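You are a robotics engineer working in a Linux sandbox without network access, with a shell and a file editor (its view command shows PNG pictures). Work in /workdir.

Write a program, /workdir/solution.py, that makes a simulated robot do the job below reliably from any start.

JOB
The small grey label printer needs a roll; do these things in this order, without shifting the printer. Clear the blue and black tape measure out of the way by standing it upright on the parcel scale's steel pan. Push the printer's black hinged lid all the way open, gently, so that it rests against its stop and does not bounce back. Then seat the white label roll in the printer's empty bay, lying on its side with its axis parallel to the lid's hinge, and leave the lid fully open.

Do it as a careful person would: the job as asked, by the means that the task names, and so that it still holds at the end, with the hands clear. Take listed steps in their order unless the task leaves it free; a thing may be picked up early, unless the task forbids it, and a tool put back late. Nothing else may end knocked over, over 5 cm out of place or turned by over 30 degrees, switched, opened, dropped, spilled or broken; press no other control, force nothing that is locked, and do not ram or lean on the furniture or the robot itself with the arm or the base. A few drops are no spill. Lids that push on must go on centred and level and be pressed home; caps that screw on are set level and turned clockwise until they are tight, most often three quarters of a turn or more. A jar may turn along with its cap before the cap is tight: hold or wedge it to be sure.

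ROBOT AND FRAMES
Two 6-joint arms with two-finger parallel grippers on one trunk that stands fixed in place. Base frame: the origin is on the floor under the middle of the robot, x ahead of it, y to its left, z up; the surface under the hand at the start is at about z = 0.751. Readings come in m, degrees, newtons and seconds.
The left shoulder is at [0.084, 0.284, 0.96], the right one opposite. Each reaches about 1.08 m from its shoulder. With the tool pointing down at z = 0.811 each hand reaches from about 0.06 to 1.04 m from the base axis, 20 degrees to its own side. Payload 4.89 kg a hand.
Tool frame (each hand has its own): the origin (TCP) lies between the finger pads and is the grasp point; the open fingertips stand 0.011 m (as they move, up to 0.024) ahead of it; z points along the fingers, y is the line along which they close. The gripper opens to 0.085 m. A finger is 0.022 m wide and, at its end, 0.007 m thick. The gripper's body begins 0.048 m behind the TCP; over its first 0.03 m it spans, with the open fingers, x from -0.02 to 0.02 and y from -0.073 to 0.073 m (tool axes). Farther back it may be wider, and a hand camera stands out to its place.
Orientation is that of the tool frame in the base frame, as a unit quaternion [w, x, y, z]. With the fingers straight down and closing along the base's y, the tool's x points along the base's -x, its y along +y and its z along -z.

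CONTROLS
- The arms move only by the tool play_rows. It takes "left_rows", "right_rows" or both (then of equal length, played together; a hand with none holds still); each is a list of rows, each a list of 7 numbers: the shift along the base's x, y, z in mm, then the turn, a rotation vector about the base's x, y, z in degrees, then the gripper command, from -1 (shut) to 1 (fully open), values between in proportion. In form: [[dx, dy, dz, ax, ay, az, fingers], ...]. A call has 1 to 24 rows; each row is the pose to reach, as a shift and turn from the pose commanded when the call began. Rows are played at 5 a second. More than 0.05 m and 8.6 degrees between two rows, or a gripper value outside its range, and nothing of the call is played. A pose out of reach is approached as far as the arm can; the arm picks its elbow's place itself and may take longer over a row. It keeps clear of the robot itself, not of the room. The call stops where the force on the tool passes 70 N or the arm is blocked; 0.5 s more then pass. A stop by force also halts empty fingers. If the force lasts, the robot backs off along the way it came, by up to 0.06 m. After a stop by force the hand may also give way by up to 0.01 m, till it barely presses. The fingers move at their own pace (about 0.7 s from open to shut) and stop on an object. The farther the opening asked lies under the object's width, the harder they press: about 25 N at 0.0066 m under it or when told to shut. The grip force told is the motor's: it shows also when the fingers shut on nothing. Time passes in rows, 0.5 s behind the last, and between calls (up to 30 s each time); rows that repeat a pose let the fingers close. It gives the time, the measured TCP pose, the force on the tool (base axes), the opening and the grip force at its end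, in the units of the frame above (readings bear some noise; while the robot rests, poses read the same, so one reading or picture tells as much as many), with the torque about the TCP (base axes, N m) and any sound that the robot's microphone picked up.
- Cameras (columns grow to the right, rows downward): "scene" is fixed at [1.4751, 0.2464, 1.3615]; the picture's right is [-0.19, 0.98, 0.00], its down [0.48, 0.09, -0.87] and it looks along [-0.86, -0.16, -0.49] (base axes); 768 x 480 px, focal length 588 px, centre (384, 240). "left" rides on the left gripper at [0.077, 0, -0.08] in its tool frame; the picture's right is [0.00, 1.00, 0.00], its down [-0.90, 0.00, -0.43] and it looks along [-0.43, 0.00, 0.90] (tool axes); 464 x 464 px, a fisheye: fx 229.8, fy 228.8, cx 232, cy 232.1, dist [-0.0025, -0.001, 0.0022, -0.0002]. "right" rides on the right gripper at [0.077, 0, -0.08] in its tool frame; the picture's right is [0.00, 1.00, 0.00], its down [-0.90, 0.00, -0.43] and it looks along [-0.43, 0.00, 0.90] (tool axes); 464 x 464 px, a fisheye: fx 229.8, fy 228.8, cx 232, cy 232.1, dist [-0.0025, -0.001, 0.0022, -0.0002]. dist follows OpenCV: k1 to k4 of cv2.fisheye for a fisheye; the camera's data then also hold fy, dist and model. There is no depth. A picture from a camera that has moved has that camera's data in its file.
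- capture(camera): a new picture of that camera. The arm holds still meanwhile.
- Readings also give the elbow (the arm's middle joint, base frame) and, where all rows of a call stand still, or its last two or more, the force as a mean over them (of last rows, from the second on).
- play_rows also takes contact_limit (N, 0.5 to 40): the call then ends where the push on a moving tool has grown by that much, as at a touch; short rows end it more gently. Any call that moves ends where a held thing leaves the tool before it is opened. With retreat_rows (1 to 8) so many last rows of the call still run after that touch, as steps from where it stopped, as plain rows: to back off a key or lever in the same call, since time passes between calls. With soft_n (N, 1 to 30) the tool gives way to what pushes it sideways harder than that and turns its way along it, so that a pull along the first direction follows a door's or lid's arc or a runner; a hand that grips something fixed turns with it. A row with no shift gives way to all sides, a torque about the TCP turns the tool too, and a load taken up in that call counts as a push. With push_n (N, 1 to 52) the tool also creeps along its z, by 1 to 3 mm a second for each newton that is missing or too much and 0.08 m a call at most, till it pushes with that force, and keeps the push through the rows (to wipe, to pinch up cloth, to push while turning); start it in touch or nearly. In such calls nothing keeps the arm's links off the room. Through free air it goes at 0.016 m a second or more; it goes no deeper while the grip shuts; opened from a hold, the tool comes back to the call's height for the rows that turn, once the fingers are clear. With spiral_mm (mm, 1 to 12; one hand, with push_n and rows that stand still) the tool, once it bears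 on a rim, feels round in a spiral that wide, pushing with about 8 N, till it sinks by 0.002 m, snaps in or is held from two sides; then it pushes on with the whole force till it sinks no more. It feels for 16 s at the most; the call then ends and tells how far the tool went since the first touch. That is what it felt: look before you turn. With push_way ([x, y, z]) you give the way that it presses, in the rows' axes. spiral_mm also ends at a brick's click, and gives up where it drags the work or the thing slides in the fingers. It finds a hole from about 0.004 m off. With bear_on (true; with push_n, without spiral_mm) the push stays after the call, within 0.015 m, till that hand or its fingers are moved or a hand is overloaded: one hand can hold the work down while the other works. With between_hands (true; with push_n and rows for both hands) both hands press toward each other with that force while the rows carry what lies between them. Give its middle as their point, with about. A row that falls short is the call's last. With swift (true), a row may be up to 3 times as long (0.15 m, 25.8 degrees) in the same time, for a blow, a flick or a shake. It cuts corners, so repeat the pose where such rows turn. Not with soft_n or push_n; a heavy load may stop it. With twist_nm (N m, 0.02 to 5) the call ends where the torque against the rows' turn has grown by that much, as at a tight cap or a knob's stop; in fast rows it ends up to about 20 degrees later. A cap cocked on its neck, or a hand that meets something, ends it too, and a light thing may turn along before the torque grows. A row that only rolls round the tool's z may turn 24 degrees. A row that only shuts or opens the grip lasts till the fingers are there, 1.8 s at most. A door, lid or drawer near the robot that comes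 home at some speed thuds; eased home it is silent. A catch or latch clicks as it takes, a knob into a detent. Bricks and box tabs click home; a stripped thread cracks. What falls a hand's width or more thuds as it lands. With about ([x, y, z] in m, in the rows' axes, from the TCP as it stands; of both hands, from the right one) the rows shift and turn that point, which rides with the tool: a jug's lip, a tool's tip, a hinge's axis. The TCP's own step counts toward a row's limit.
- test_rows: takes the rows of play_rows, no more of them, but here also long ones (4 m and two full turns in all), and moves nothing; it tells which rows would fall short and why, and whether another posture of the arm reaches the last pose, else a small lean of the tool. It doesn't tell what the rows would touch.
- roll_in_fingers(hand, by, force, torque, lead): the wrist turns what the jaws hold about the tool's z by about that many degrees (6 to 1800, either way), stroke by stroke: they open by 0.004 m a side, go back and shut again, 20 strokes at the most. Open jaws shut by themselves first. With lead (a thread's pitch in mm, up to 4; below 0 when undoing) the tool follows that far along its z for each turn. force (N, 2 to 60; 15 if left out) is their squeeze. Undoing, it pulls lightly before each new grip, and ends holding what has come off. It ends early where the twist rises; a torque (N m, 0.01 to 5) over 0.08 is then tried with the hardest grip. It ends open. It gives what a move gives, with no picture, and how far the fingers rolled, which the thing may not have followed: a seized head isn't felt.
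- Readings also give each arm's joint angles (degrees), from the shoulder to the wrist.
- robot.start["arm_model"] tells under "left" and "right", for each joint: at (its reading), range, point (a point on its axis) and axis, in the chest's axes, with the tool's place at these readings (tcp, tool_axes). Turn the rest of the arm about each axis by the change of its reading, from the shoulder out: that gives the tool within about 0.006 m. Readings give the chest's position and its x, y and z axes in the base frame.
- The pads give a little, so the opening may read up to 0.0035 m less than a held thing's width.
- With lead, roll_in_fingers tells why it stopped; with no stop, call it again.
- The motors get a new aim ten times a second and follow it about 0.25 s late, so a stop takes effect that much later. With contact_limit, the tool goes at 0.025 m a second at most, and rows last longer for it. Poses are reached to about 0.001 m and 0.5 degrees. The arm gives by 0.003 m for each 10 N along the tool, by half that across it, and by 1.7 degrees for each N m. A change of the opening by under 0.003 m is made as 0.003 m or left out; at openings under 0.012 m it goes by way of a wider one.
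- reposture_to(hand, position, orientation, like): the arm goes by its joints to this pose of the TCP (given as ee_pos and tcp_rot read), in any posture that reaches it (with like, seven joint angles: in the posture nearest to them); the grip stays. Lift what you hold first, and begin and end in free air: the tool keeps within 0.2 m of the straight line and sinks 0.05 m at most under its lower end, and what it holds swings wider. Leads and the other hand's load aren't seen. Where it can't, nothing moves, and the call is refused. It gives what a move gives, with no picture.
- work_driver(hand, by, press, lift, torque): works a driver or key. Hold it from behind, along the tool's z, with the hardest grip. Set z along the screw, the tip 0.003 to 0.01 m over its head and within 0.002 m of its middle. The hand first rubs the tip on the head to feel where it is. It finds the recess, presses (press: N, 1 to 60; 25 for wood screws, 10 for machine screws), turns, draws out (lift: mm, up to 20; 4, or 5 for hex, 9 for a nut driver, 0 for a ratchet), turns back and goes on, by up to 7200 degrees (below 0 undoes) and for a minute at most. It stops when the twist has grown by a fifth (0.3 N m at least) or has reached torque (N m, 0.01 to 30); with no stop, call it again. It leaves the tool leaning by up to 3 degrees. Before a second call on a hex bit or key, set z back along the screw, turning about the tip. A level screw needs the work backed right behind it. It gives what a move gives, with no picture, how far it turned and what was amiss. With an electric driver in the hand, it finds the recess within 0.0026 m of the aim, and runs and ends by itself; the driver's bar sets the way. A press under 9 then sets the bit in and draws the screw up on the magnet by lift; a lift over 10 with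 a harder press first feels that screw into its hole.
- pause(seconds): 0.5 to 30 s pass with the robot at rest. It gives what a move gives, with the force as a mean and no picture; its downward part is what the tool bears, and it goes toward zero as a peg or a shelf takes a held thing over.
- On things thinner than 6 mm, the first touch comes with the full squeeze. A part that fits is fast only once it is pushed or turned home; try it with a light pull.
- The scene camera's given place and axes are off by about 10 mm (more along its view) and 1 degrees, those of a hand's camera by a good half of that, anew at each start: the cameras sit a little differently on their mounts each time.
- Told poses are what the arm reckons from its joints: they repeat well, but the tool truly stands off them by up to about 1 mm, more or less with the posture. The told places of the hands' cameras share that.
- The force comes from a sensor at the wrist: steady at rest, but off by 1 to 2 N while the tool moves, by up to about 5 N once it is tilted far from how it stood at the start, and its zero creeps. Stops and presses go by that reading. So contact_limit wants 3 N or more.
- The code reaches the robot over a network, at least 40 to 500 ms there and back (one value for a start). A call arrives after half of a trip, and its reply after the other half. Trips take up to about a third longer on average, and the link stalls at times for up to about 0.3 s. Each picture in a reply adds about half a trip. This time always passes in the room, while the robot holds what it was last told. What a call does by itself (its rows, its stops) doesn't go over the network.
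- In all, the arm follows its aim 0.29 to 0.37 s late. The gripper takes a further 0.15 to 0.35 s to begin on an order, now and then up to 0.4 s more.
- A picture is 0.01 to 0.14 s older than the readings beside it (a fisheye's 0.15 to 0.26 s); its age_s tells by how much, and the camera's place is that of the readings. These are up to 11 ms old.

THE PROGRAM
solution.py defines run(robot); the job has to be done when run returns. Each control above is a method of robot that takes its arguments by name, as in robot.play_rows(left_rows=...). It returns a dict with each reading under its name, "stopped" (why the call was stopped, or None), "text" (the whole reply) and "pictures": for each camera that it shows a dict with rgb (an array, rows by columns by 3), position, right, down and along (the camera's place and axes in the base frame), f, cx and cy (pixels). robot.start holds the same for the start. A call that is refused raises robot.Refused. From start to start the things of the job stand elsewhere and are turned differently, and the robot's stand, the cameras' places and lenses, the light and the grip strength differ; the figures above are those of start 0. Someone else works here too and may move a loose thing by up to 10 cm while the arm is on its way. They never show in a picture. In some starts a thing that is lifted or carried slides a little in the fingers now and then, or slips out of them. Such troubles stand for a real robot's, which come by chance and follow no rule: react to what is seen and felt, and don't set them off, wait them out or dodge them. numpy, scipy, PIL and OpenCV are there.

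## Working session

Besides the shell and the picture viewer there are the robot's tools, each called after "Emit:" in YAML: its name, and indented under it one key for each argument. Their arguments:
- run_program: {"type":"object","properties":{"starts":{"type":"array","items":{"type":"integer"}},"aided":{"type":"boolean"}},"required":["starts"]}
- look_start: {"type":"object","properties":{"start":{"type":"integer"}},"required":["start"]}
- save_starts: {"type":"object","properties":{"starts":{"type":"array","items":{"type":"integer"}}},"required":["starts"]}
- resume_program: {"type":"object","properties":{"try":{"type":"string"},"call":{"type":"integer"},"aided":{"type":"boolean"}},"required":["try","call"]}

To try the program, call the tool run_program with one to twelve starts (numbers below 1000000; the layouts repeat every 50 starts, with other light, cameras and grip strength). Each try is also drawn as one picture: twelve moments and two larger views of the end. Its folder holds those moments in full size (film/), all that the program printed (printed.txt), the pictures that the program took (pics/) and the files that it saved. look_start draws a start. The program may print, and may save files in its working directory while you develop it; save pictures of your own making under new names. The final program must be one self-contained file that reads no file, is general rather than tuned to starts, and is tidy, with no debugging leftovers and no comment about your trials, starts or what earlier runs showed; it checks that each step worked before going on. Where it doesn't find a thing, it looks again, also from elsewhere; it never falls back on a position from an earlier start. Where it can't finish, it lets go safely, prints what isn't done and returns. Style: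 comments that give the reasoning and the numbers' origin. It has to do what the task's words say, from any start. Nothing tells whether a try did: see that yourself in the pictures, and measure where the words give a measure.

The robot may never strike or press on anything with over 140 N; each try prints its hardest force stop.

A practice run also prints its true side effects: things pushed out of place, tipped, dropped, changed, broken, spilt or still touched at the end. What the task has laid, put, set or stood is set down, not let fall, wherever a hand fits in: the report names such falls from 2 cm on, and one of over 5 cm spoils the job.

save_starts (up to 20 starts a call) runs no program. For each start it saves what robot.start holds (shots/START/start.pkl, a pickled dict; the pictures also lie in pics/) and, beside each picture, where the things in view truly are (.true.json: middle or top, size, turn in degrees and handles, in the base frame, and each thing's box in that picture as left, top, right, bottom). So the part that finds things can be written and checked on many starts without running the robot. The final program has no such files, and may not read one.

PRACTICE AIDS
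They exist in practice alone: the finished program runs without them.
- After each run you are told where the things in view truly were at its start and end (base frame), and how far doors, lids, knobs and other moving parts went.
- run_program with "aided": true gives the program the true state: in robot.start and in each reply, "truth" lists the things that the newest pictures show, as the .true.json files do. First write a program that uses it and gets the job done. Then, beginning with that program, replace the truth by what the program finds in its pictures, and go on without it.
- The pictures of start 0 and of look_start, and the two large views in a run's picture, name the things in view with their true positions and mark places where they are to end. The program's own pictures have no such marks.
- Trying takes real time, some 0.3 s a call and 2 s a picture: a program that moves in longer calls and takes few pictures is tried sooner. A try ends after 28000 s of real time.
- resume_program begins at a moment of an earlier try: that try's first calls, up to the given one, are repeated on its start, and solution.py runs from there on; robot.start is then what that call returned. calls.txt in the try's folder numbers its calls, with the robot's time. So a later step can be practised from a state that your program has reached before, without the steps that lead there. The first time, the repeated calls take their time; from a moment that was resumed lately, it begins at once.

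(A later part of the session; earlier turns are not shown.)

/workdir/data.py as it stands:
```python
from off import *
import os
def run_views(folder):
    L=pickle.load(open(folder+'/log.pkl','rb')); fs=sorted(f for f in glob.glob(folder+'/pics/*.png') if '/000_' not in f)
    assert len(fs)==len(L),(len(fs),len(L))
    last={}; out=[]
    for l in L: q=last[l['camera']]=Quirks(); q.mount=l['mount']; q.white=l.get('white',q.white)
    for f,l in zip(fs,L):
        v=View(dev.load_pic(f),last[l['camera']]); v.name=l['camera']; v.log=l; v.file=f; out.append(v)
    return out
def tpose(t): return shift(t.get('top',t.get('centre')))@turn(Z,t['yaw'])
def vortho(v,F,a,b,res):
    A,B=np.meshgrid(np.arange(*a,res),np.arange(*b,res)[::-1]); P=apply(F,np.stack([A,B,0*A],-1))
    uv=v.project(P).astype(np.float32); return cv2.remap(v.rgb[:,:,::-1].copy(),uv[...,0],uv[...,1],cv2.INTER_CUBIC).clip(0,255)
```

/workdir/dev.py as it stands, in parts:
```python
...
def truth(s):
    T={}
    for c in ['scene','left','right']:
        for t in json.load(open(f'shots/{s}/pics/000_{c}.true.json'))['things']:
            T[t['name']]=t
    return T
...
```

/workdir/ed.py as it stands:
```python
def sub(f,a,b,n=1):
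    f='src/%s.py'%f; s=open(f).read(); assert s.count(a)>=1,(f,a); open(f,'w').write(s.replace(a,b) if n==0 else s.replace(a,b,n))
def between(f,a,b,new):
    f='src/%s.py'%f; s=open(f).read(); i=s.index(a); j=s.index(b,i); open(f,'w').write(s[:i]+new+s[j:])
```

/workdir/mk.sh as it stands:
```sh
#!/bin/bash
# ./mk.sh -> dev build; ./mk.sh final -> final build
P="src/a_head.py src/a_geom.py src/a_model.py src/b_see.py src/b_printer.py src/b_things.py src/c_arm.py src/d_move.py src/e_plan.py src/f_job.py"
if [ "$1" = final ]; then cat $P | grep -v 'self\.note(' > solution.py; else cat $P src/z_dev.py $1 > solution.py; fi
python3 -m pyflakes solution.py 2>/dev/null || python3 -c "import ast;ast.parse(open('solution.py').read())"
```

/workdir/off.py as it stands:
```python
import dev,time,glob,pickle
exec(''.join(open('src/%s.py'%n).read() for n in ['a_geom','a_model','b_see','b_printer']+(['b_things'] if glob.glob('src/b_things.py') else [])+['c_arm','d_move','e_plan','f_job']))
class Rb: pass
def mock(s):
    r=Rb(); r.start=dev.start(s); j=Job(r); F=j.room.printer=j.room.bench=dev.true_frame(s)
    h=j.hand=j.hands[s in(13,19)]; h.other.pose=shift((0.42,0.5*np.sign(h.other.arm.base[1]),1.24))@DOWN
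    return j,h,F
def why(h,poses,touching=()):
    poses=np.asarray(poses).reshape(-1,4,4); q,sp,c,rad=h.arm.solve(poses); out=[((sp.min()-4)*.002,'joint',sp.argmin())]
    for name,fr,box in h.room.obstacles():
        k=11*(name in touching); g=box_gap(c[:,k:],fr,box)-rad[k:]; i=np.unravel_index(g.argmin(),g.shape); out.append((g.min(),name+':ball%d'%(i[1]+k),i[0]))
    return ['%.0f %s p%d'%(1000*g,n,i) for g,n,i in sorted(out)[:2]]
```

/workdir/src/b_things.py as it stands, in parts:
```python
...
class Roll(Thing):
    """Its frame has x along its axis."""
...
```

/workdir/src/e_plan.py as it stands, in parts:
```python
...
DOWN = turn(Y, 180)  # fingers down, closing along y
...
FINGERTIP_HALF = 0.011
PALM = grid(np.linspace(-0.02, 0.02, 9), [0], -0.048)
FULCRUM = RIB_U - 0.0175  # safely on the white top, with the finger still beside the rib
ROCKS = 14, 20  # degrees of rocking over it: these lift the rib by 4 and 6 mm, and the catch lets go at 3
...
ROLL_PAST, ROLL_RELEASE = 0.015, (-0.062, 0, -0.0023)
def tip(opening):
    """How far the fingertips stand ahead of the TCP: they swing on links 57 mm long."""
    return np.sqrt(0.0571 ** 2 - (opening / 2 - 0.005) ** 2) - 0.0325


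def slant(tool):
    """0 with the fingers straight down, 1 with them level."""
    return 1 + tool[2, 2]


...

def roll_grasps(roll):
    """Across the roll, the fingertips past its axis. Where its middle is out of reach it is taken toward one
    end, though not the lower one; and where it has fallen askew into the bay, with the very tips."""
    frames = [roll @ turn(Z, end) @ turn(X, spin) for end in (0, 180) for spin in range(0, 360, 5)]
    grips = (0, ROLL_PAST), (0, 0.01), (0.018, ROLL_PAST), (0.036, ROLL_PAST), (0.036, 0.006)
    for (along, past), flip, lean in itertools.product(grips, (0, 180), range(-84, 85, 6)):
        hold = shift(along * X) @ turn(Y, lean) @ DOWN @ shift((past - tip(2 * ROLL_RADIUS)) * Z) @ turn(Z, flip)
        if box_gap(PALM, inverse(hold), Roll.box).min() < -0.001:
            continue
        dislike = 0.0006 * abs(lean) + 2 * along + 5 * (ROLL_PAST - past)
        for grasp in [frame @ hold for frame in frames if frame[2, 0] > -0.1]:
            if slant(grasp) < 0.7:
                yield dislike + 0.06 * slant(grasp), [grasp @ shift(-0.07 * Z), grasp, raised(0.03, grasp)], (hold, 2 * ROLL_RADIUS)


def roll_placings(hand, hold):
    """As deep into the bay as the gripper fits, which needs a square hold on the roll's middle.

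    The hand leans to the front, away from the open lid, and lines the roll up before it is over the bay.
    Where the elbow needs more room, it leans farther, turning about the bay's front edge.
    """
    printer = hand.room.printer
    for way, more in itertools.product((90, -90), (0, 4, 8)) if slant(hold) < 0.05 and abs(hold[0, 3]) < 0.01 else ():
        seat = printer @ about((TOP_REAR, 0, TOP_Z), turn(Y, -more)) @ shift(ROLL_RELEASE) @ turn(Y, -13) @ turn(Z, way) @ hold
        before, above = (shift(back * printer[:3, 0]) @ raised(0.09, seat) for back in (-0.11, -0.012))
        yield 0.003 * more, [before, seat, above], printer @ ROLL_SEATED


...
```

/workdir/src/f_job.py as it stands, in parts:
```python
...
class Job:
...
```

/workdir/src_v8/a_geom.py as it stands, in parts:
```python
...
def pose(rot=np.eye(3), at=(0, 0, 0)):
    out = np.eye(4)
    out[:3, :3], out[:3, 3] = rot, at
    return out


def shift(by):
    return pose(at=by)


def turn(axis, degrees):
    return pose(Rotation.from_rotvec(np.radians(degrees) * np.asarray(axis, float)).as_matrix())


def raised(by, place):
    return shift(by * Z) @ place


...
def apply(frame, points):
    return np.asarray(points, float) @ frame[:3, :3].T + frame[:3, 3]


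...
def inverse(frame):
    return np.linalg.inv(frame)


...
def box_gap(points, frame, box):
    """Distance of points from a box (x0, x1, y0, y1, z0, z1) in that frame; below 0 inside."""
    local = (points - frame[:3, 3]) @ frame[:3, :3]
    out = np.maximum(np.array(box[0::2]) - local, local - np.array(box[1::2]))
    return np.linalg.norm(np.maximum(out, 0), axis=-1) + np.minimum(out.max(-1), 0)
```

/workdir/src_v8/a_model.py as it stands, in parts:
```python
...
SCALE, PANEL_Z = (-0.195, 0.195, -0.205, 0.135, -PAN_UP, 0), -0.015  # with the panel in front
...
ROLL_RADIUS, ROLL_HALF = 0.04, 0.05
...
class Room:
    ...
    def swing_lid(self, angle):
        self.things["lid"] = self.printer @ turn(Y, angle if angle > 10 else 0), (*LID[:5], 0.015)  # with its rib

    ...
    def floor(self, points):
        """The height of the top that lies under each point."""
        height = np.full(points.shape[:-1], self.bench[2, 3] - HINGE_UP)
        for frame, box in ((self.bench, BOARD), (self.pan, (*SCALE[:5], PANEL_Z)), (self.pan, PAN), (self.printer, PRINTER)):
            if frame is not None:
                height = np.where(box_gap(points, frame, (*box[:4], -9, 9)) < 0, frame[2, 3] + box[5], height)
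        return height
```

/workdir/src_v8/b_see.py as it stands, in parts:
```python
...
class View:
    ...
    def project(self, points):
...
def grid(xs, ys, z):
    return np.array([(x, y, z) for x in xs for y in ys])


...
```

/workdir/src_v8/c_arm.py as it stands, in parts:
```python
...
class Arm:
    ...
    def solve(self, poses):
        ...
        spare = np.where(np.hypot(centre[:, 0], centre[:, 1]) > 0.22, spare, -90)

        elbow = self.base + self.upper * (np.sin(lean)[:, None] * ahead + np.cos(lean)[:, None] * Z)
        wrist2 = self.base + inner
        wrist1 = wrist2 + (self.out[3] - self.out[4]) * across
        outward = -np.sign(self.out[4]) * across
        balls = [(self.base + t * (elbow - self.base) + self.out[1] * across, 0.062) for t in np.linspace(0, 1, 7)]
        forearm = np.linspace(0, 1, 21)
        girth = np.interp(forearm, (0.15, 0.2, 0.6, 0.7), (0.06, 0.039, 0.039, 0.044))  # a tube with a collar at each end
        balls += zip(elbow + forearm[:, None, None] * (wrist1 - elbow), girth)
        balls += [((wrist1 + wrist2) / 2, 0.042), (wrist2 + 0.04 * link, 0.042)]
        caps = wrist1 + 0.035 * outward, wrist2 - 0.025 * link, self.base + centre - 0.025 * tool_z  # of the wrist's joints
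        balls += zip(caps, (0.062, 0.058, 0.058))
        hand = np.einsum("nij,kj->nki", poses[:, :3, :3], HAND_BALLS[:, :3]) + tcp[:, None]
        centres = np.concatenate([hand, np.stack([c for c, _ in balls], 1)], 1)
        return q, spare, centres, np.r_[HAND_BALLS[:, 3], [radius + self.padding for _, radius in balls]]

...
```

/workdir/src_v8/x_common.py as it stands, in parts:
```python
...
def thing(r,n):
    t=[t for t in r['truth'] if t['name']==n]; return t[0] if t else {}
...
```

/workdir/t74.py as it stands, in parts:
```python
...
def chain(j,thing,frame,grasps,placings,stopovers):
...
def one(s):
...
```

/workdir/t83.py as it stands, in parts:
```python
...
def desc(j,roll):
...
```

```bash
cd /workdir && cat > e_tmp.py <<'E'
from ed import *
sub('c_arm','(0.15, 0.2, 0.6, 0.7), (0.06, 0.039, 0.039, 0.044))','(0.15, 0.2, 0.65, 0.8), (0.06, 0.039, 0.039, 0.064))')
between('e_plan','def roll_grasps(roll):','def roll_placings','''def roll_grasps(roll):
    """Across the roll, the fingertips past its axis. Where its middle is out of reach it is taken toward
    one end, though not the lower one. A level roll would spring out of a hold with the very tips."""
    frames = [roll @ turn(Z, end) @ turn(X, spin) for end in (0, 180) for spin in range(0, 360, 5)]
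    grips = [(along, ROLL_PAST) for along in (0, 0.018, 0.036)] + [(0.036, 0.006)] * int(abs(roll[2, 0]) > 0.25)
    for (along, past), flip, lean in itertools.product(grips, (0, 180), range(-84, 85, 6)):
        hold = shift(along * X) @ turn(Y, lean) @ DOWN @ shift((past - tip(2 * ROLL_RADIUS)) * Z) @ turn(Z, flip)
        if box_gap(PALM, inverse(hold), Roll.box).min() < -0.002:
            continue
        dislike = 0.0006 * abs(lean) + 2 * along + 5 * (ROLL_PAST - past)
        for grasp in [frame @ hold for frame in frames if frame[2, 0] > -0.1]:
            if slant(grasp) < 0.6:
                yield dislike + 0.06 * slant(grasp), [grasp @ shift(-0.07 * Z), grasp, raised(0.03, grasp)], (hold, 2 * ROLL_RADIUS)


''')
E
python3 e_tmp.py; python3 t72.py 2>&1 | cut -c1-200 | tail -42; timeout 500 python3 t74.py "[13,19]" 12
```

```text
0 tape 21 rib 12 10 sweep 108 59 60 roll 144 25 lean 12 tilt 13 25 lamp switch:ball28 p1
1 tape 22 rib 12 11 sweep 108 72 73 roll 80 25 lean 6 tilt 13 25 lamp switch:ball41 p0
2 tape 26 rib 17 8 sweep 96 54 55 roll 149 20 lean 12 tilt 13 20 lamp switch:ball28 p1
3 tape 15 rib 12 11 sweep 108 62 63 roll 148 28 lean 12 tilt 13 28 lamp switch:ball28 p1
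4 tape 12 rib 2 3 sweep 48 30 30 roll None
5 tape 32 rib 14 14 sweep 54 65 66 roll 152 24 lean 12 tilt 13 24 lamp switch:ball31 p1
6 tape 20 rib 13 9 sweep 108 67 67 roll 97 22 lean 6 tilt 13 22 lamp switch:ball41 p0
7 tape 17 rib 14 9 sweep 96 37 38 roll 144 13 lean 12 tilt 17 13 lamp switch:ball28 p1
8 tape 17 rib 17 12 sweep 96 45 46 roll 65 14 lean 12 tilt 13 14 lamp switch:ball28 p1
9 tape 24 rib 12 12 sweep 108 75 76 roll 70 26 lean 6 tilt 13 26 lamp switch:ball41 p0
10 tape 15 rib 12 13 sweep 72 54 56 roll 145 21 lean 12 tilt 13 21 lamp switch:ball31 p1
11 tape 18 rib 16 12 sweep 96 46 46 roll 85 12 lean 12 tilt 13 12 lamp switch:ball28 p1
12 tape 55 rib 12 12 sweep 108 76 76 roll 156 26 lean 6 tilt 13 26 lamp switch:ball41 p0
13 tape 147 rib 22 26 sweep 36 46 46 roll 17 31 lean 0 tilt 13 31 lamp post:ball48 p0
14 tape 15 rib 14 7 sweep 96 34 35 roll 144 10 lean 12 tilt 17 10 lamp switch:ball28 p1
15 tape 19 rib 17 12 sweep 96 46 47 roll 149 13 lean 12 tilt 13 13 lamp switch:ball28 p1
16 tape 17 rib 17 13 sweep 96 52 53 roll 143 18 lean 12 tilt 13 18 lamp switch:ball28 p1
17 tape 17 rib 17 8 sweep 96 51 52 roll 123 14 lean 6 tilt 13 14 lamp switch:ball31 p1
18 tape 17 rib 10 11 sweep 72 49 50 roll 144 17 lean 12 tilt 13 17 lamp switch:ball31 p1
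19 tape 158 rib 18 31 sweep 31 40 39 roll None
20 tape 16 rib 12 11 sweep 96 43 44 roll 144 16 lean 12 tilt 17 16 lamp switch:ball28 p1
21 tape 23 rib 12 12 sweep 108 76 76 roll 148 28 lean 6 tilt 13 28 lamp switch:ball41 p0
22 tape 22 rib 12 12 sweep 108 76 77 roll 151 27 lean 6 tilt 13 27 lamp switch:ball41 p0
23 tape 22 rib 17 15 sweep 81 59 59 roll 86 26 lean 12 tilt 13 26 lamp switch:ball28 p1
24 tape 20 rib 12 8 sweep 96 38 38 roll 107 11 lean 12 tilt 17 11 lamp switch:ball28 p1
25 tape 16 rib 15 15 sweep 81 61 61 roll 146 28 lean 12 tilt 13 28 lamp switch:ball31 p1
26 tape 27 rib 12 12 sweep 108 76 76 roll 95 27 lean 6 tilt 13 27 lamp switch:ball41 p0
27 tape 17 rib 8 5 sweep 96 35 36 roll 53 9 lean 12 tilt 17 9 lamp switch:ball28 p1
28 tape 22 rib 17 13 sweep 96 49 49 roll 136 17 lean 12 tilt 13 17 lamp switch:ball28 p1
29 tape 47 rib 12 11 sweep 54 73 75 roll 31 20 lean 6 tilt 13 20 lamp switch:ball41 p0
30 tape 21 rib 16 14 sweep 81 58 59 roll 144 26 lean 12 tilt 13 26 lamp switch:ball31 p1
31 tape 18 rib 10 7 sweep 96 36 36 roll 145 10 lean 12 tilt 17 10 lamp switch:ball28 p1
32 tape 35 rib 12 10 sweep 81 76 76 roll 145 23 lean 6 tilt 13 23 lamp switch:ball41 p0
33 tape 19 rib 12 10 sweep 108 73 74 roll 90 23 lean 6 tilt 13 23 lamp switch:ball41 p0
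34 tape 15 rib 8 12 sweep 48 43 44 roll 65 10 lean 12 tilt 13 10 lamp switch:ball31 p1
35 tape 38 rib 11 10 sweep 54 73 75 roll 155 22 lean 6 tilt 13 22 lamp switch:ball41 p0
36 tape 36 rib 12 11 sweep 108 64 65 roll 156 21 lean 6 tilt 13 21 lamp switch:ball41 p0
37 tape 23 rib 14 12 sweep 72 51 52 roll 144 19 lean 12 tilt 13 19 lamp switch:ball28 p1
38 tape 19 rib 12 11 sweep 108 66 67 roll 105 32 lean 12 tilt 13 32 lamp switch:ball28 p1
39 tape 44 rib 11 15 sweep 108 75 76 roll 147 30 lean 6 tilt 13 30 lamp switch:ball41 p0
13 U u S18U --6 scale:ball4 p1[-38. -15.] U U S18U u U S18U S18U U | 19 U U U U S18U S18U --2 printer:ball49 p1[-48.  -9.] --11 lamp post:ball48 p0[-45. -14.] --4 printer:ball49 p1[-41. -17.] --5 scale:ball2 p1[-37. -13.] s18U S18U | 
```

```bash
cd /workdir && cat > t88.py <<'E'
from t83 import *
# roll holds in past runs
out=[]
for f in sorted(glob.glob('runs/0[234]*_*')):
    try: C=pickle.load(open(f+'/calls.pkl','rb')); L={l['n']:l for l in pickle.load(open(f+'/log.pkl','rb'))}
    except Exception: continue
    side=L[max(L)]['camera']; D={c[0]:c for c in C}
    for n,name,k,r in C:
        rows=k.get(side+'_rows')
        if rows and rows[0][6]==-1 and not np.any(np.array(rows)[:,:6]) and r[side+'_finger_gap']>0.075 and n-3 in L and 'label roll' in L[n-3]['truth']:
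            P=pose(Rotation.from_quat(np.roll(r[side+'_tcp_rot'],-1)).as_matrix(),r[side+'_ee_pos']); t=L[n-3]['truth']['label roll']; H=inverse(tpose(t))@P
            q=apply(H,tip(0.08)*Z); past=np.hypot(*q[1:])/np.hypot(*H[1:3,2]); lean=abs(np.degrees(np.arcsin(H[0,2])))
            if lean>9: print(f[5:],n,'along %.3f past %.4f lean %.0f'%(q[0]-past*H[0,2],past,lean),D[n-1][3]['stopped'],D[n-1][3][side+'_force'])
for s in (4,19,13):
    j,h,F=mock(s); T=dev.truth(s); room=j.room
    h.pose=h.aim=shift((0.5,0.2*np.sign(h.arm.base[1]),1.15))@DOWN
    room.pan=tpose(T['scale platter']); room.things['scale']=room.pan,SCALE; room.swing_lid(100)
    roll=tpose(T['label roll']); roll[2,3]=room.floor(roll[:3,3])+0.04
    print(s,desc(j,roll),chain(j,j.roll,roll,roll_grasps,roll_placings,roll_stopovers))
E
python3 t88.py
```

```text
022_start3 93 along -0.000 past 0.0056 lean 12 None [-0.4, 0.0, -0.1]
022_start3 115 along -0.000 past 0.0047 lean 12 None [-0.3, -0.1, 0.3]
022_start3 133 along 0.000 past 0.0061 lean 12 None [-0.5, 0.0, -0.2]
023_start0 87 along -0.001 past 0.0060 lean 12 None [0.7, 0.3, -0.2]
023_start0 104 along -0.000 past 0.0055 lean 12 None [1.1, 0.3, -0.1]
023_start2 91 along -0.000 past 0.0049 lean 12 None [-0.3, -0.9, 0.9]
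023_start27 89 along -0.000 past 0.0041 lean 18 None [-0.5, -0.1, 0.9]
023_start3 90 along -0.000 past 0.0058 lean 13 None [-0.1, -0.6, 0.1]
023_start3 111 along -0.001 past 0.0031 lean 14 None [-0.1, -0.9, 0.2]
023_start31 95 along 0.000 past 0.0043 lean 18 None [1.7, -0.2, 0.4]
024_start10 133 along -0.000 past 0.0048 lean 12 None [-0.7, -0.7, 0.8]
024_start14 90 along 0.001 past 0.0044 lean 18 None [0.3, 0.0, 0.2]
024_start14 106 along 0.001 past 0.0045 lean 18 None [0.5, -0.2, 0.5]
024_start14 121 along -0.000 past 0.0048 lean 18 None [-0.5, -0.6, -0.3]
024_start18 89 along -0.000 past 0.0032 lean 18 None [-1.4, 0.1, -0.3]
024_start18 105 along -0.000 past 0.0041 lean 18 None [-0.8, 0.1, -0.2]
024_start18 120 along -0.000 past 0.0038 lean 18 None [-0.6, 0.5, 0.3]
024_start19 91 along -0.001 past 0.0071 lean 18 None [0.2, 1.2, -0.2]
024_start20 91 along -0.000 past 0.0040 lean 18 None [0.5, -0.5, -1.3]
024_start4 105 along 0.001 past 0.0051 lean 18 None [0.2, -0.8, 1.0]
024_start54 86 along 0.000 past 0.0040 lean 18 None [0.8, 0.3, 0.9]
024_start7 86 along 0.001 past 0.0055 lean 18 None [1.4, -1.3, 0.6]
025_start1 91 along -0.001 past 0.0145 lean 12 None [-0.4, -0.2, 0.1]
025_start14 116 along 0.002 past 0.0142 lean 18 None [1.2, 0.2, 0.7]
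025_start14 132 along 0.001 past 0.0144 lean 18 None [-0.1, -0.2, -0.5]
025_start18 89 along -0.001 past 0.0136 lean 18 None [-1.0, -0.1, 0.0]
025_start20 91 along -0.001 past 0.0136 lean 18 None [0.7, -0.4, 0.6]Traceback (most recent call last):
  File "/workdir/t88.py", line 7, in <module>
    side=L[max(L)]['camera']; D={c[0]:c for c in C}
           ~~~^^^
ValueError: max() iterable argument is empty
```

```bash
cd /workdir && sed -i "s/runs\/0\[234\]\*_\*/runs\/0[234]*_*/; s/    side=L\[max(L)\]/    if not L: continue\n    side=L[max(L)]/; s/if lean>9:/if lean>15 and past>0.012 or lean>20:/" t88.py && python3 t88.py | tail -32; cat > t89.py <<'E'
from data import *
V=run_views('runs/043_start169'); v=[v for v in V if v.log['n']==46][0]; H=v.log['hand']
print(apply(inverse(H),v.eye))
for z in (-0.048,-0.055,-0.06,-0.065,-0.07): print(z,[v.project(apply(H,(x,0,z))).round().tolist() for x in (0.015,0.02,0.03,0.0375)])
E
python3 t89.py
```

```text
025_start14 116 along 0.002 past 0.0142 lean 18 None [1.2, 0.2, 0.7]
025_start14 132 along 0.001 past 0.0144 lean 18 None [-0.1, -0.2, -0.5]
025_start18 89 along -0.001 past 0.0136 lean 18 None [-1.0, -0.1, 0.0]
025_start20 91 along -0.001 past 0.0136 lean 18 None [0.7, -0.4, 0.6]
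028_start14 97 along 0.002 past 0.0157 lean 18 None [-0.9, 0.4, 2.1]
028_start74 97 along 0.000 past 0.0150 lean 18 None [-0.6, 0.5, 1.2]
028_start84 92 along 0.001 past 0.0150 lean 18 None [0.2, 0.1, 0.8]
031_start57 94 along 0.000 past 0.0150 lean 18 None [1.5, 1.2, 0.9]
033_start111 95 along 0.001 past 0.0165 lean 18 None [-1.2, -0.7, 1.0]
033_start4 105 along 0.001 past 0.0154 lean 18 None [0.4, -0.4, 1.6]
034_start124 109 along 0.001 past 0.0131 lean 17 None [0.0, 0.2, -0.1]
034_start127 98 along 0.002 past 0.0154 lean 18 None [0.1, -0.1, 2.7]
039_start120 74 along -0.000 past 0.0150 lean 18 None [0.2, 1.1, -0.2]
040_start104 98 along -0.001 past 0.0144 lean 18 None [0.0, 0.1, 2.3]
040_start104 117 along -0.002 past 0.0129 lean 17 None [0.6, -1.3, 0.3]
041_start104 149 along -0.000 past 0.0139 lean 18 None [-0.7, -0.1, 2.0]
041_start104 168 along -0.000 past 0.0142 lean 18 None [0.1, 0.3, 0.5]
041_start133 109 along 0.001 past 0.0153 lean 18 None [-0.9, 1.0, -0.9]
041_start133 128 along 0.001 past 0.0151 lean 18 None [-0.3, 0.7, -0.8]
4 Sa0p15l0tnan S-55S-55S-55-
19 Sa18p15l12t13 S18U
13 Ua0p15l0t5 U
[ 0.0797  0.003  -0.0797]
-0.048 [[222.0, 386.0], [221.0, 379.0], [219.0, 361.0], [218.0, 343.0]]
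-0.055 [[221.0, 407.0], [220.0, 401.0], [219.0, 385.0], [217.0, 369.0]]
-0.06 [[221.0, 423.0], [220.0, 417.0], [218.0, 404.0], [216.0, 390.0]]
-0.065 [[220.0, 439.0], [220.0, 435.0], [217.0, 424.0], [215.0, 413.0]]
-0.07 [[220.0, 456.0], [219.0, 453.0], [217.0, 446.0], [214.0, 438.0]]/workdir/t83.py:11: RuntimeWarning: invalid value encountered in arccos
  return ('Uu' if pl is roll_placings else 'Ss')[slack>0]+'a%.0fp%.0fl%.0ft%.0f'%(1000*al,1000*past,np.degrees(np.arcsin(abs(H[0,2]))),np.degrees(np.arccos(-p[0][1][2,2])))
```

```bash
cd /workdir && cat > e_tmp.py <<'E'
from ed import *
sub('e_plan','PALM = grid(np.linspace(-0.02, 0.02, 9), [0], -0.048)\n','PALM = grid(np.linspace(-0.03, 0.03, 13), [0], -0.057)  # between the fingers, as the hand camera shows it\n')
sub('e_plan','Roll.box).min() < -0.002:','Roll.box).min() < 0:')
E
python3 e_tmp.py; cat > t90.py <<'E'
from t83 import *
def one(s):
    j,h,F=mock(s); T=dev.truth(s); room=j.room
    h.pose=h.aim=shift((0.5,0.2*np.sign(h.arm.base[1]),1.15))@DOWN
    room.pan=tpose(T['scale platter']); room.things['scale']=room.pan,SCALE; room.swing_lid(100)
    roll=tpose(T['label roll']); roll[2,3]=room.floor(roll[:3,3])+0.04
    return s,desc(j,roll),apply(inverse(F),h.arm.base)[:2].round(2).tolist()
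with Pool(2) as p:
    for l in p.imap(one,range(40)): print(*l,end=' | ')
E
python3 t90.py 2>/dev/null; echo; timeout 400 python3 t74.py "[13,19]" 12
```

```text
0 Ua0p15l12t12 [-0.88, 0.22] | 1 Ua0p15l6t8 [-0.87, 0.19] | 2 Ua0p15l12t12 [-0.87, 0.23] | 3 Ua0p15l12t12 [-0.89, 0.21] | 4 Ua0p15l18t18 [-0.92, 0.32] | 5 Ua0p15l12t12 [-0.96, 0.25] | 6 Ua0p15l6t6 [-0.88, 0.2] | 7 Ua0p15l12t12 [-0.83, 0.25] | 8 Ua0p15l12t12 [-0.84, 0.24] | 9 Ua0p15l6t6 [-0.87, 0.18] | 10 Ua0p15l12t12 [-0.93, 0.25] | 11 Ua0p15l12t12 [-0.86, 0.24] | 12 Ua0p15l6t6 [-0.92, 0.18] | 13 Ua0p15l0t5 [0.22, 0.67] | 14 Ua0p15l12t12 [-0.84, 0.26] | 15 Ua0p15l12t12 [-0.85, 0.24] | 16 Ua0p15l12t12 [-0.88, 0.23] | 17 Ua0p15l6t6 [-0.83, 0.22] | 18 Ua0p15l12t12 [-0.92, 0.25] | 19 Ua0p15l18t19 [0.2, 0.71] | 20 Ua0p15l18t18 [-0.87, 0.25] | 21 Ua0p15l6t6 [-0.85, 0.17] | 22 Ua0p15l6t6 [-0.86, 0.18] | 23 Ua0p15l12t12 [-0.9, 0.23] | 24 Ua0p15l12t12 [-0.86, 0.26] | 25 Ua0p15l12t12 [-0.91, 0.23] | 26 Ua0p15l6t6 [-0.9, 0.18] | 27 Ua0p15l12t12 [-0.86, 0.26] | 28 Ua0p15l12t12 [-0.84, 0.23] | 29 Ua0p15l6t6 [-0.97, 0.21] | 30 Ua0p15l12t12 [-0.91, 0.23] | 31 Ua0p15l12t12 [-0.85, 0.26] | 32 Ua0p15l6t6 [-0.92, 0.19] | 33 Ua0p15l6t8 [-0.89, 0.19] | 34 Ua0p15l18t18 [-0.92, 0.27] | 35 Ua0p15l6t6 [-0.98, 0.21] | 36 Ua0p15l6t6 [-0.88, 0.21] | 37 Ua0p15l12t12 [-0.9, 0.24] | 38 Ua0p15l12t12 [-0.89, 0.21] | 39 Ua0p15l6t6 [-0.89, 0.16] | 
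13 U u U --6 scale:ball4 p1[-38. -15.] U U S18U u U U S18U U | 19 U U U U U S18U --2 printer:ball49 p1[-48.  -9.] --11 lamp post:ball48 p0[-45. -14.] --4 printer:ball49 p1[-41. -17.] --5 scale:ball2 p1[-37. -13.] s18U S18U | 
```

```bash
cd /workdir && cat > src/x11.py <<'E'

_rg=roll_grasps; _take=Job.take; _state={'first':True}
def roll_grasps(roll):
    for g in _rg(roll):
        H=g[2][0]; q=apply(H,tip(0.08)*Z); past=np.hypot(*q[1:])/np.hypot(*H[1:3,2]); al=abs(q[0]-past*H[0,2])
        if not _state['first'] or (al>0.03 and abs(H[0,2])>0.3): yield g
def take(self,thing,*a):
    _take(self,thing,*a)
    if thing.name=='roll': _state['first']=False
Job.take=take
E
./mk.sh src/x11.py
```

```text
(no output)
```

Emit:
run_program:
  starts: [213,219,201,202,203,205]
  aided: true

```text
start 213: the program ran to its end; ended at 461 s after 146 calls; force stops 0; side effects: none; picture: runs/045_start213/film.png
truly, at the start (base frame, m): tape measure middle [0.687, -0.065, 0.908], turned 52.0 degrees; scale platter top [0.933, 0.161, 0.811], turned 52.0 degrees; printer lid middle [0.688, -0.066, 0.869], turned to -0.0 degrees (shut 0.0, open 100.0); label roll middle [0.96, -0.207, 0.79], turned 58.0 degrees; long carton flap middle [0.697, 0.435, 0.998], turned to -0.2 degrees (shut 0.0, open 120.0); long carton flap middle [0.791, 0.361, 0.998], turned to -0.2 degrees (shut 0.0, open 120.0); label printer plug middle [0.588, -0.289, 0.823], turned 142.0 degrees; print button middle [0.749, -0.171, 0.877], slid to -0.0 (shut 0.0, open 0.003); label printer cord middle [0.629, -0.209, 0.761]; printer switch middle [0.805, -0.1, 0.878], turned to -8.0 degrees (shut -8.0, open 8.0); label printer middle [0.753, -0.117, 0.814], turned 52.0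 degrees; packed carton middle [0.744, 0.398, 0.874], turned 52.0 degrees
truly, at the end (base frame, m): tape measure middle [0.905, 0.125, 0.845], turned 32.0 degrees; scale platter top [0.933, 0.161, 0.811], turned 52.0 degrees; printer lid middle [0.63, -0.021, 0.929], turned to 100.0 degrees (shut 0.0, open 100.0); label roll middle [0.693, -0.066, 0.809], turned -128.0 degrees; long carton flap middle [0.697, 0.435, 0.998], turned to -0.2 degrees (shut 0.0, open 120.0)
truly, parts that move: printer lid turns from 0 (shut) to 100 (open) degrees: -0 at the start, -0 to 100 on the way, 100 at the end; long carton flap turns from 0 (shut) to 120 (open) degrees: -0.2 at the start, -0.2 to -0.2 on the way, -0.2 at the end; long carton flap turns from 0 (shut) to 120 (open) degrees: -0.2 at the start, -0.2 to -0.2 on the way, -0.2 at the end; print button slides from 0 (shut) to 3 (open) mm: -0 at the start, -0 to -0 on the way, -0 at the end; printer switch turns from -8 (shut) to 8 (open) degrees: -8 at the start, -8 to -8 on the way, -8 at the end; long carton flap turns from 0 (shut) to 120 (open) degrees: -0.2 at the start, -0.2 to -0.2 on the way, -0.2 at the end; tare button slides from 0 (shut) to 3 (open) mm: -0 at the start, -0 to -0 on the way, -0 at the end; scale switch turns from -8 (shut) to 8 (open) degrees: 8 at the start, 8 to 8 on the way, 8 at the end

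start 219: the program ran to its end; ended at 469 s after 148 calls; force stops 0; side effects: none; picture: runs/045_start219/film.png
truly, at the start (base frame, m): tape measure middle [0.71, -0.037, 0.912], turned 51.0 degrees; scale platter top [0.961, 0.184, 0.815], turned 51.0 degrees; printer lid middle [0.712, -0.038, 0.873], turned to -0.0 degrees (shut 0.0, open 100.0); label roll middle [1.003, -0.182, 0.796], turned 175.0 degrees; label printer plug middle [0.607, -0.259, 0.827], turned 141.0 degrees; long carton flap middle [0.73, 0.462, 1.002], turned to -0.2 degrees (shut 0.0, open 120.0); long carton flap middle [0.822, 0.387, 1.002], turned to -0.2 degrees (shut 0.0, open 120.0); print button middle [0.771, -0.145, 0.882], slid to -0.0 (shut 0.0, open 0.003); label printer cord middle [0.65, -0.18, 0.765]; printer switch middle [0.828, -0.075, 0.882], turned to -8.0 degrees (shut -8.0, open 8.0); label printer middle [0.775, -0.09, 0.818], turned 51.0 degrees
truly, at the end (base frame, m): tape measure middle [0.863, 0.149, 0.849], turned 30.0 degrees; scale platter top [0.961, 0.184, 0.815], turned 51.0 degrees; printer lid middle [0.654, 0.008, 0.933], turned to 100.0 degrees (shut 0.0, open 100.0); label roll middle [0.714, -0.041, 0.814], turned -129.0 degrees; long carton flap middle [0.73, 0.462, 1.002], turned to -0.2 degrees (shut 0.0, open 120.0)
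truly, parts that move: printer lid turns from 0 (shut) to 100 (open) degrees: -0 at the start, -0 to 100 on the way, 100 at the end; long carton flap turns from 0 (shut) to 120 (open) degrees: -0.2 at the start, -0.2 to -0.2 on the way, -0.2 at the end; long carton flap turns from 0 (shut) to 120 (open) degrees: -0.2 at the start, -0.2 to -0.2 on the way, -0.2 at the end; print button slides from 0 (shut) to 3 (open) mm: -0 at the start, -0 to -0 on the way, -0 at the end; printer switch turns from -8 (shut) to 8 (open) degrees: -8 at the start, -8 to -8 on the way, -8 at the end; long carton flap turns from 0 (shut) to 120 (open) degrees: -0.2 at the start, -0.2 to -0.2 on the way, -0.2 at the end; tare button slides from 0 (shut) to 3 (open) mm: -0 at the start, -0 to -0 on the way, -0 at the end; scale switch turns from -8 (shut) to 8 (open) degrees: 8 at the start, 8 to 8 on the way, 8 at the end

start 201: the program ran to its end; ended at 419 s after 142 calls; force stops 0; side effects: none; picture: runs/045_start201/film.png
truly, at the start (base frame, m): tape measure middle [0.872, 0.262, 0.898], turned -88.0 degrees; scale platter top [0.83, -0.07, 0.801], turned -88.0 degrees; printer lid middle [0.871, 0.262, 0.859], turned to -0.0 degrees (shut 0.0, open 100.0); label roll middle [0.457, -0.162, 0.78], turned 20.0 degrees; bench lamp switch middle [0.489, 0.485, 1.134], turned to 8.0 degrees (shut -8.0, open 8.0); daylight lamp box middle [0.547, -0.291, 0.853], turned -88.0 degrees; short carton flap middle [0.8, -0.337, 1.037], turned to 120.0 degrees (shut 0.0, open 120.0); print button middle [0.756, 0.303, 0.867], slid to -0.0 (shut 0.0, open 0.003); tare button middle [0.668, -0.138, 0.789], slid to -0.0 (shut 0.0, open 0.003); printer switch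 middle [0.759, 0.213, 0.868], turned to -8.0 degrees (shut -8.0, open 8.0); scale switch middle [0.671, -0.203, 0.789], turned to 8.0 degrees (shut -8.0, open 8.0); daylight lamp box middle [0.55, -0.426, 0.853], turned -83.0 degrees; label printer plug middle [0.804, 0.497, 0.813], turned 2.0 degrees; cleaning rag middle [0.369, 0.364, 0.742], its own corners [[0.227, 0.406, 0.741], [0.229, 0.402, 0.743], [0.485, 0.447, 0.743], [0.485, 0.449, 0.741]], 52% lying open; label printer middle [0.789, 0.259, 0.804], turned -88.0 degrees
truly, at the end (base frame, m): tape measure middle [0.828, -0.072, 0.835], turned -148.0 degrees; scale platter top [0.83, -0.07, 0.801], turned -88.0 degrees; printer lid middle [0.944, 0.265, 0.919], turned to 100.0 degrees (shut 0.0, open 100.0); label roll middle [0.867, 0.265, 0.799], turned -88.0 degrees; long carton flap middle [0.662, -0.607, 1.042], turned to 120.0 degrees (shut 0.0, open 120.0); daylight lamp box middle [0.55, -0.426, 0.853], turned -83.0 degrees; daylight lamp box middle [0.558, -0.56, 0.853], turned -92.0 degrees
truly, parts that move: printer lid turns from 0 (shut) to 100 (open) degrees: -0 at the start, -0 to 100 on the way, 100 at the end; bench lamp switch turns from -8 (shut) to 8 (open) degrees: 8 at the start, 8 to 8 on the way, 8 at the end; short carton flap turns from 0 (shut) to 120 (open) degrees: 120 at the start, 120 to 120 on the way, 120 at the end; print button slides from 0 (shut) to 3 (open) mm: -0 at the start, -0 to -0 on the way, -0 at the end; tare button slides from 0 (shut) to 3 (open) mm: -0 at the start, -0 to -0 on the way, -0 at the end; printer switch turns from -8 (shut) to 8 (open) degrees: -8 at the start, -8 to -8 on the way, -8 at the end; scale switch turns from -8 (shut)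 to 8 (open) degrees: 8 at the start, 8 to 8 on the way, 8 at the end; long carton flap turns from 0 (shut) to 120 (open) degrees: 120 at the start, 120 to 120 on the way, 120 at the end

start 202: the program ran to its end; ended at 412 s after 145 calls; force stops 0; side effects: none; picture: runs/045_start202/film.png
truly, at the start (base frame, m): tape measure middle [0.857, 0.166, 0.901], turned -92.0 degrees; scale platter top [0.791, -0.162, 0.804], turned -92.0 degrees; printer lid middle [0.856, 0.166, 0.862], turned to -0.0 degrees (shut 0.0, open 100.0); label roll middle [0.502, -0.071, 0.783], turned -41.0 degrees; bench lamp switch middle [0.491, 0.417, 1.137], turned to 8.0 degrees (shut -8.0, open 8.0); daylight lamp box middle [0.493, -0.361, 0.856], turned -92.0 degrees; short carton flap middle [0.742, -0.426, 1.041], turned to 120.0 degrees (shut 0.0, open 120.0); tare button middle [0.625, -0.218, 0.792], slid to -0.0 (shut 0.0, open 0.003); scale switch middle [0.623, -0.283, 0.792], turned to 8.0 degrees (shut -8.0, open 8.0); daylight lamp box middle [0.486, -0.496, 0.856], turned -87.0 degrees; daylight lamp box middle [0.682, -0.497, 0.867], turned -2.0 degrees; print button middle [0.744, 0.215, 0.871], slid to -0.0 (shut 0.0, open 0.003); parcel scale middle [0.761, -0.161, 0.775], turned -92.0 degrees; printer switch middle [0.741, 0.125, 0.871], turned to -8.0 degrees (shut -8.0, open 8.0)
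truly, at the end (base frame, m): tape measure middle [0.786, -0.155, 0.838], turned -150.0 degrees; scale platter top [0.791, -0.162, 0.804], turned -92.0 degrees; printer lid middle [0.929, 0.162, 0.922], turned to 100.0 degrees (shut 0.0, open 100.0); label roll middle [0.852, 0.168, 0.802], turned 88.0 degrees; bench lamp switch middle [0.491, 0.417, 1.137], turned to 8.0 degrees (shut -8.0, open 8.0); long carton flap middle [0.584, -0.685, 1.046], turned to 120.0 degrees (shut 0.0, open 120.0); short carton flap middle [0.742, -0.426, 1.041], turned to 120.0 degrees (shut 0.0, open 120.0); daylight lamp box middle [0.486, -0.496, 0.856], turned -87.0 degrees; daylight lamp box middle [0.484, -0.631, 0.856], turned -96.0 degrees; daylight lamp box middle [0.493, -0.361, 0.856], turned -92.0 degrees
truly, parts that move: printer lid turns from 0 (shut) to 100 (open) degrees: -0 at the start, -0 to 100 on the way, 100 at the end; bench lamp switch turns from -8 (shut) to 8 (open) degrees: 8 at the start, 8 to 8 on the way, 8 at the end; short carton flap turns from 0 (shut) to 120 (open) degrees: 120 at the start, 120 to 120 on the way, 120 at the end; tare button slides from 0 (shut) to 3 (open) mm: -0 at the start, -0 to -0 on the way, -0 at the end; scale switch turns from -8 (shut) to 8 (open) degrees: 8 at the start, 8 to 8 on the way, 8 at the end; print button slides from 0 (shut) to 3 (open) mm: -0 at the start, -0 to -0 on the way, -0 at the end; printer switch turns from -8 (shut) to 8 (open) degrees: -8 at the start, -8 to -8 on the way, -8 at the end; long carton flap turns from 0 (shut) to 120 (open) degrees: 120 at the start, 120 to 120 on the way, 120 at the end

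start 203: the program ran to its end; ended at 419 s after 149 calls; force stops 0; side effects: none; picture: runs/045_start203/film.png
truly, at the start (base frame, m): tape measure middle [0.878, 0.178, 0.912], turned -92.0 degrees; scale platter top [0.812, -0.15, 0.815], turned -92.0 degrees; printer lid middle [0.876, 0.178, 0.873], turned to -0.0 degrees (shut 0.0, open 100.0); label roll middle [0.377, 0.11, 0.794], turned -10.0 degrees; bench lamp switch middle [0.511, 0.428, 1.148], turned to 8.0 degrees (shut -8.0, open 8.0); cleaning rag middle [0.382, 0.316, 0.756], its own corners [[0.244, 0.367, 0.755], [0.246, 0.364, 0.757], [0.504, 0.39, 0.757], [0.504, 0.392, 0.755]], 52% lying open; daylight lamp box middle [0.514, -0.35, 0.867], turned -92.0 degrees; print button middle [0.765, 0.227, 0.882], slid to -0.0 (shut 0.0, open 0.003); tare button middle [0.646, -0.206, 0.803], slid to -0.0 (shut 0.0, open 0.003); scale switch middle [0.644, -0.271, 0.803], turned to 8.0 degrees (shut -8.0, open 8.0); printer switch middle [0.762, 0.137, 0.882], turned to -8.0 degrees (shut -8.0, open 8.0); short carton flap middle [0.763, -0.414, 1.052], turned to 120.0 degrees (shut 0.0, open 120.0)
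truly, at the end (base frame, m): tape measure middle [0.806, -0.144, 0.849], turned -170.0 degrees; printer lid middle [0.95, 0.174, 0.933], turned to 100.0 degrees (shut 0.0, open 100.0); label roll middle [0.873, 0.179, 0.813], turned 88.0 degrees; long carton flap middle [0.606, -0.673, 1.056], turned to 120.0 degrees (shut 0.0, open 120.0); daylight lamp box middle [0.508, -0.485, 0.867], turned -87.0 degrees; daylight lamp box middle [0.506, -0.62, 0.867], turned -96.0 degrees; short carton flap middle [0.763, -0.414, 1.052], turned to 120.0 degrees (shut 0.0, open 120.0); daylight lamp box middle [0.514, -0.35, 0.867], turned -92.0 degrees
truly, parts that move: printer lid turns from 0 (shut) to 100 (open) degrees: -0 at the start, -0 to 100 on the way, 100 at the end; bench lamp switch turns from -8 (shut) to 8 (open) degrees: 8 at the start, 8 to 8 on the way, 8 at the end; print button slides from 0 (shut) to 3 (open) mm: -0 at the start, -0 to -0 on the way, -0 at the end; tare button slides from 0 (shut) to 3 (open) mm: -0 at the start, -0 to -0 on the way, -0 at the end; scale switch turns from -8 (shut) to 8 (open) degrees: 8 at the start, 8 to 8 on the way, 8 at the end; printer switch turns from -8 (shut) to 8 (open) degrees: -8 at the start, -8 to -8 on the way, -8 at the end; short carton flap turns from 0 (shut) to 120 (open) degrees: 120 at the start, 120 to 120 on the way, 120 at the end; long carton flap turns from 0 (shut) to 120 (open) degrees: 120 at the start, 120 to 120 on the way, 120 at the end

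start 205: the program ran to its end; ended at 472 s after 162 calls; force stops 0; side effects: none; picture: runs/045_start205/film.png
truly, at the start (base frame, m): tape measure middle [0.923, 0.067, 0.902], turned -97.0 degrees; scale platter top [0.804, -0.328, 0.805], turned -100.0 degrees; printer lid middle [0.921, 0.067, 0.863], turned to -0.0 degrees (shut 0.0, open 100.0); label roll middle [0.341, -0.079, 0.784], turned -104.0 degrees; bench lamp switch middle [0.579, 0.347, 1.137], turned to 8.0 degrees (shut -8.0, open 8.0); daylight lamp box middle [0.517, -0.429, 0.857], turned -97.0 degrees; short carton flap middle [0.759, -0.514, 1.041], turned to 120.0 degrees (shut 0.0, open 120.0); tare button middle [0.632, -0.362, 0.793], slid to -0.0 (shut 0.0, open 0.003); scale switch middle [0.621, -0.426, 0.793], turned to 8.0 degrees (shut -8.0, open 8.0); daylight lamp box middle [0.499, -0.563, 0.857], turned -92.0 degrees; cleaning rag middle [0.441, 0.246, 0.745], its own corners [[0.308, 0.308, 0.745], [0.309, 0.305, 0.747], [0.568, 0.31, 0.747], [0.569, 0.311, 0.745]], 52% lying open; print button middle [0.814, 0.125, 0.871], slid to -0.0 (shut 0.0, open 0.003)
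truly, at the end (base frame, m): tape measure middle [0.765, -0.225, 0.839], turned 162.0 degrees; scale platter top [0.804, -0.328, 0.805], turned -100.0 degrees; printer lid middle [0.994, 0.059, 0.923], turned to 100.0 degrees (shut 0.0, open 100.0); label roll middle [0.917, 0.066, 0.803], turned 83.0 degrees; bench lamp switch middle [0.579, 0.347, 1.137], turned to 8.0 degrees (shut -8.0, open 8.0); long carton flap middle [0.581, -0.759, 1.046], turned to 120.0 degrees (shut 0.0, open 120.0); short carton flap middle [0.759, -0.514, 1.041], turned to 120.0 degrees (shut 0.0, open 120.0); daylight lamp box middle [0.499, -0.563, 0.857], turned -92.0 degrees; daylight lamp box middle [0.517, -0.429, 0.857], turned -97.0 degrees; daylight lamp box middle [0.486, -0.697, 0.857], turned -101.0 degrees
truly, parts that move: printer lid turns from 0 (shut) to 100 (open) degrees: -0 at the start, -0 to 100 on the way, 100 at the end; bench lamp switch turns from -8 (shut) to 8 (open) degrees: 8 at the start, 8 to 8 on the way, 8 at the end; short carton flap turns from 0 (shut) to 120 (open) degrees: 120 at the start, 120 to 120 on the way, 120 at the end; tare button slides from 0 (shut) to 3 (open) mm: -0 at the start, -0 to -0 on the way, -0 at the end; scale switch turns from -8 (shut) to 8 (open) degrees: 8 at the start, 8 to 8 on the way, 8 at the end; print button slides from 0 (shut) to 3 (open) mm: -0 at the start, -0 to -0 on the way, -0 at the end; long carton flap turns from 0 (shut) to 120 (open) degrees: 120 at the start, 120 to 120 on the way, 120 at the end; printer switch turns from -8 (shut) to 8 (open) degrees: -8 at the start, -8 to -8 on the way, -8 at the end
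```

```bash
cd /workdir && python3 brief.py 045; grep -h "check" runs/045*/notes.txt | awk '{print $(NF-2), $NF}' | tr '\n' ';'
```

```text
201 down-1 tilt12 ajar2.6/0.9N p1.9 p2.4 p2.8 in2.8 stop100.0 down-0 seat0 bay[0.78 1.23 0.51] END 419s  100 0 [0 0 0 ] [0 0 0 ] 
202 down-0 tilt18 ajar2.6/0.8N p1.4 p2.3 p2.6 in2.6 stop100.0 down0 seat0 bay[0.91 1.17 0.44] END 412s  100 0 [ 0 -1 0 ] [1 0 0 ] 
203 down-0 tilt18 ajar2.6/0.8N p2.0 p1.7 p2.4 in2.4 stop100.0 down1 seat0 bay[1.27 1.58 0.68] END 419s  100 0 [ 1 -1 0 ] [ 1 0 -1 ] 
205 down1 tilt21 ajar2.6/2.7N p2.7 p2.4 p2.5 in2.5 stop100.5 down0 #117DROP seat1 bay[0.48 0.86 0.92] END 471s  100 0 [0 1 0 ] [0 0 0 ] 
      #119 the load has slipped out of the fingers
213 down-0 tilt8 ajar2.6/0.5N p1.2 p2.4 p2.0 p2.3 in2.3 stop100.5 down2 seat-0 bay[1.35 1.3 1.36] END 461s  100 0 [0 0 0 ] [0 0 0 ] 
219 down-0 tilt4 ajar2.6/1.4N p1.1 p1.9 p1.7 in1.7 stop100.5 down6 seat0 bay[1.69 1.13 1.47] END 469s  100 0 [-2 -1 0 ] [-1 1 0 ] 
-0.0 3.5;100.0 102.0;100.0 101.0;100.0 101.0;100.0 101.5;100.0 101.5;100.0 104.0;-0.0 1.0;100.0 102.5;100.0 101.5;100.0 101.5;100.0 102.5;100.0 102.5;100.0 101.5;-0.0 1.5;100.0 102.0;100.0 102.0;100.0 101.0;100.0 102.0;100.0 101.5;100.0 102.0;-0.0 2.0;100.0 101.5;100.0 102.0;100.0 105.5;100.0 102.0;100.0 102.5;100.0 103.5;100.0 100.5;-0.0 4.0;100.0 101.0;100.0 100.5;100.0 103.5;100.0 100.0;100.0 100.5;100.0 100.0;-0.0 4.0;100.0 101.5;100.0 103.0;100.0 102.5;100.0 100.0;100.0 101.5;100.0 100.5;
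```

```bash
cd /workdir && ./mk.sh final && wc -l solution.py && awk 'length>140' solution.py; grep -n "note\b\|truth\|open(" solution.py | head; cp -r src src_v9
```

```text
1443 solution.py
803:        """The options that leave that much room, the best first, each as its cost, poses and note."""
875:# Each generator yields (dislike, poses, note). The dislike is counted against the room, in metres,
876:# that the poses leave round the arm; the note tells the caller what was chosen.
917:    line with the pads. The note is the hold: the tool's pose in its frame, and the width.
```

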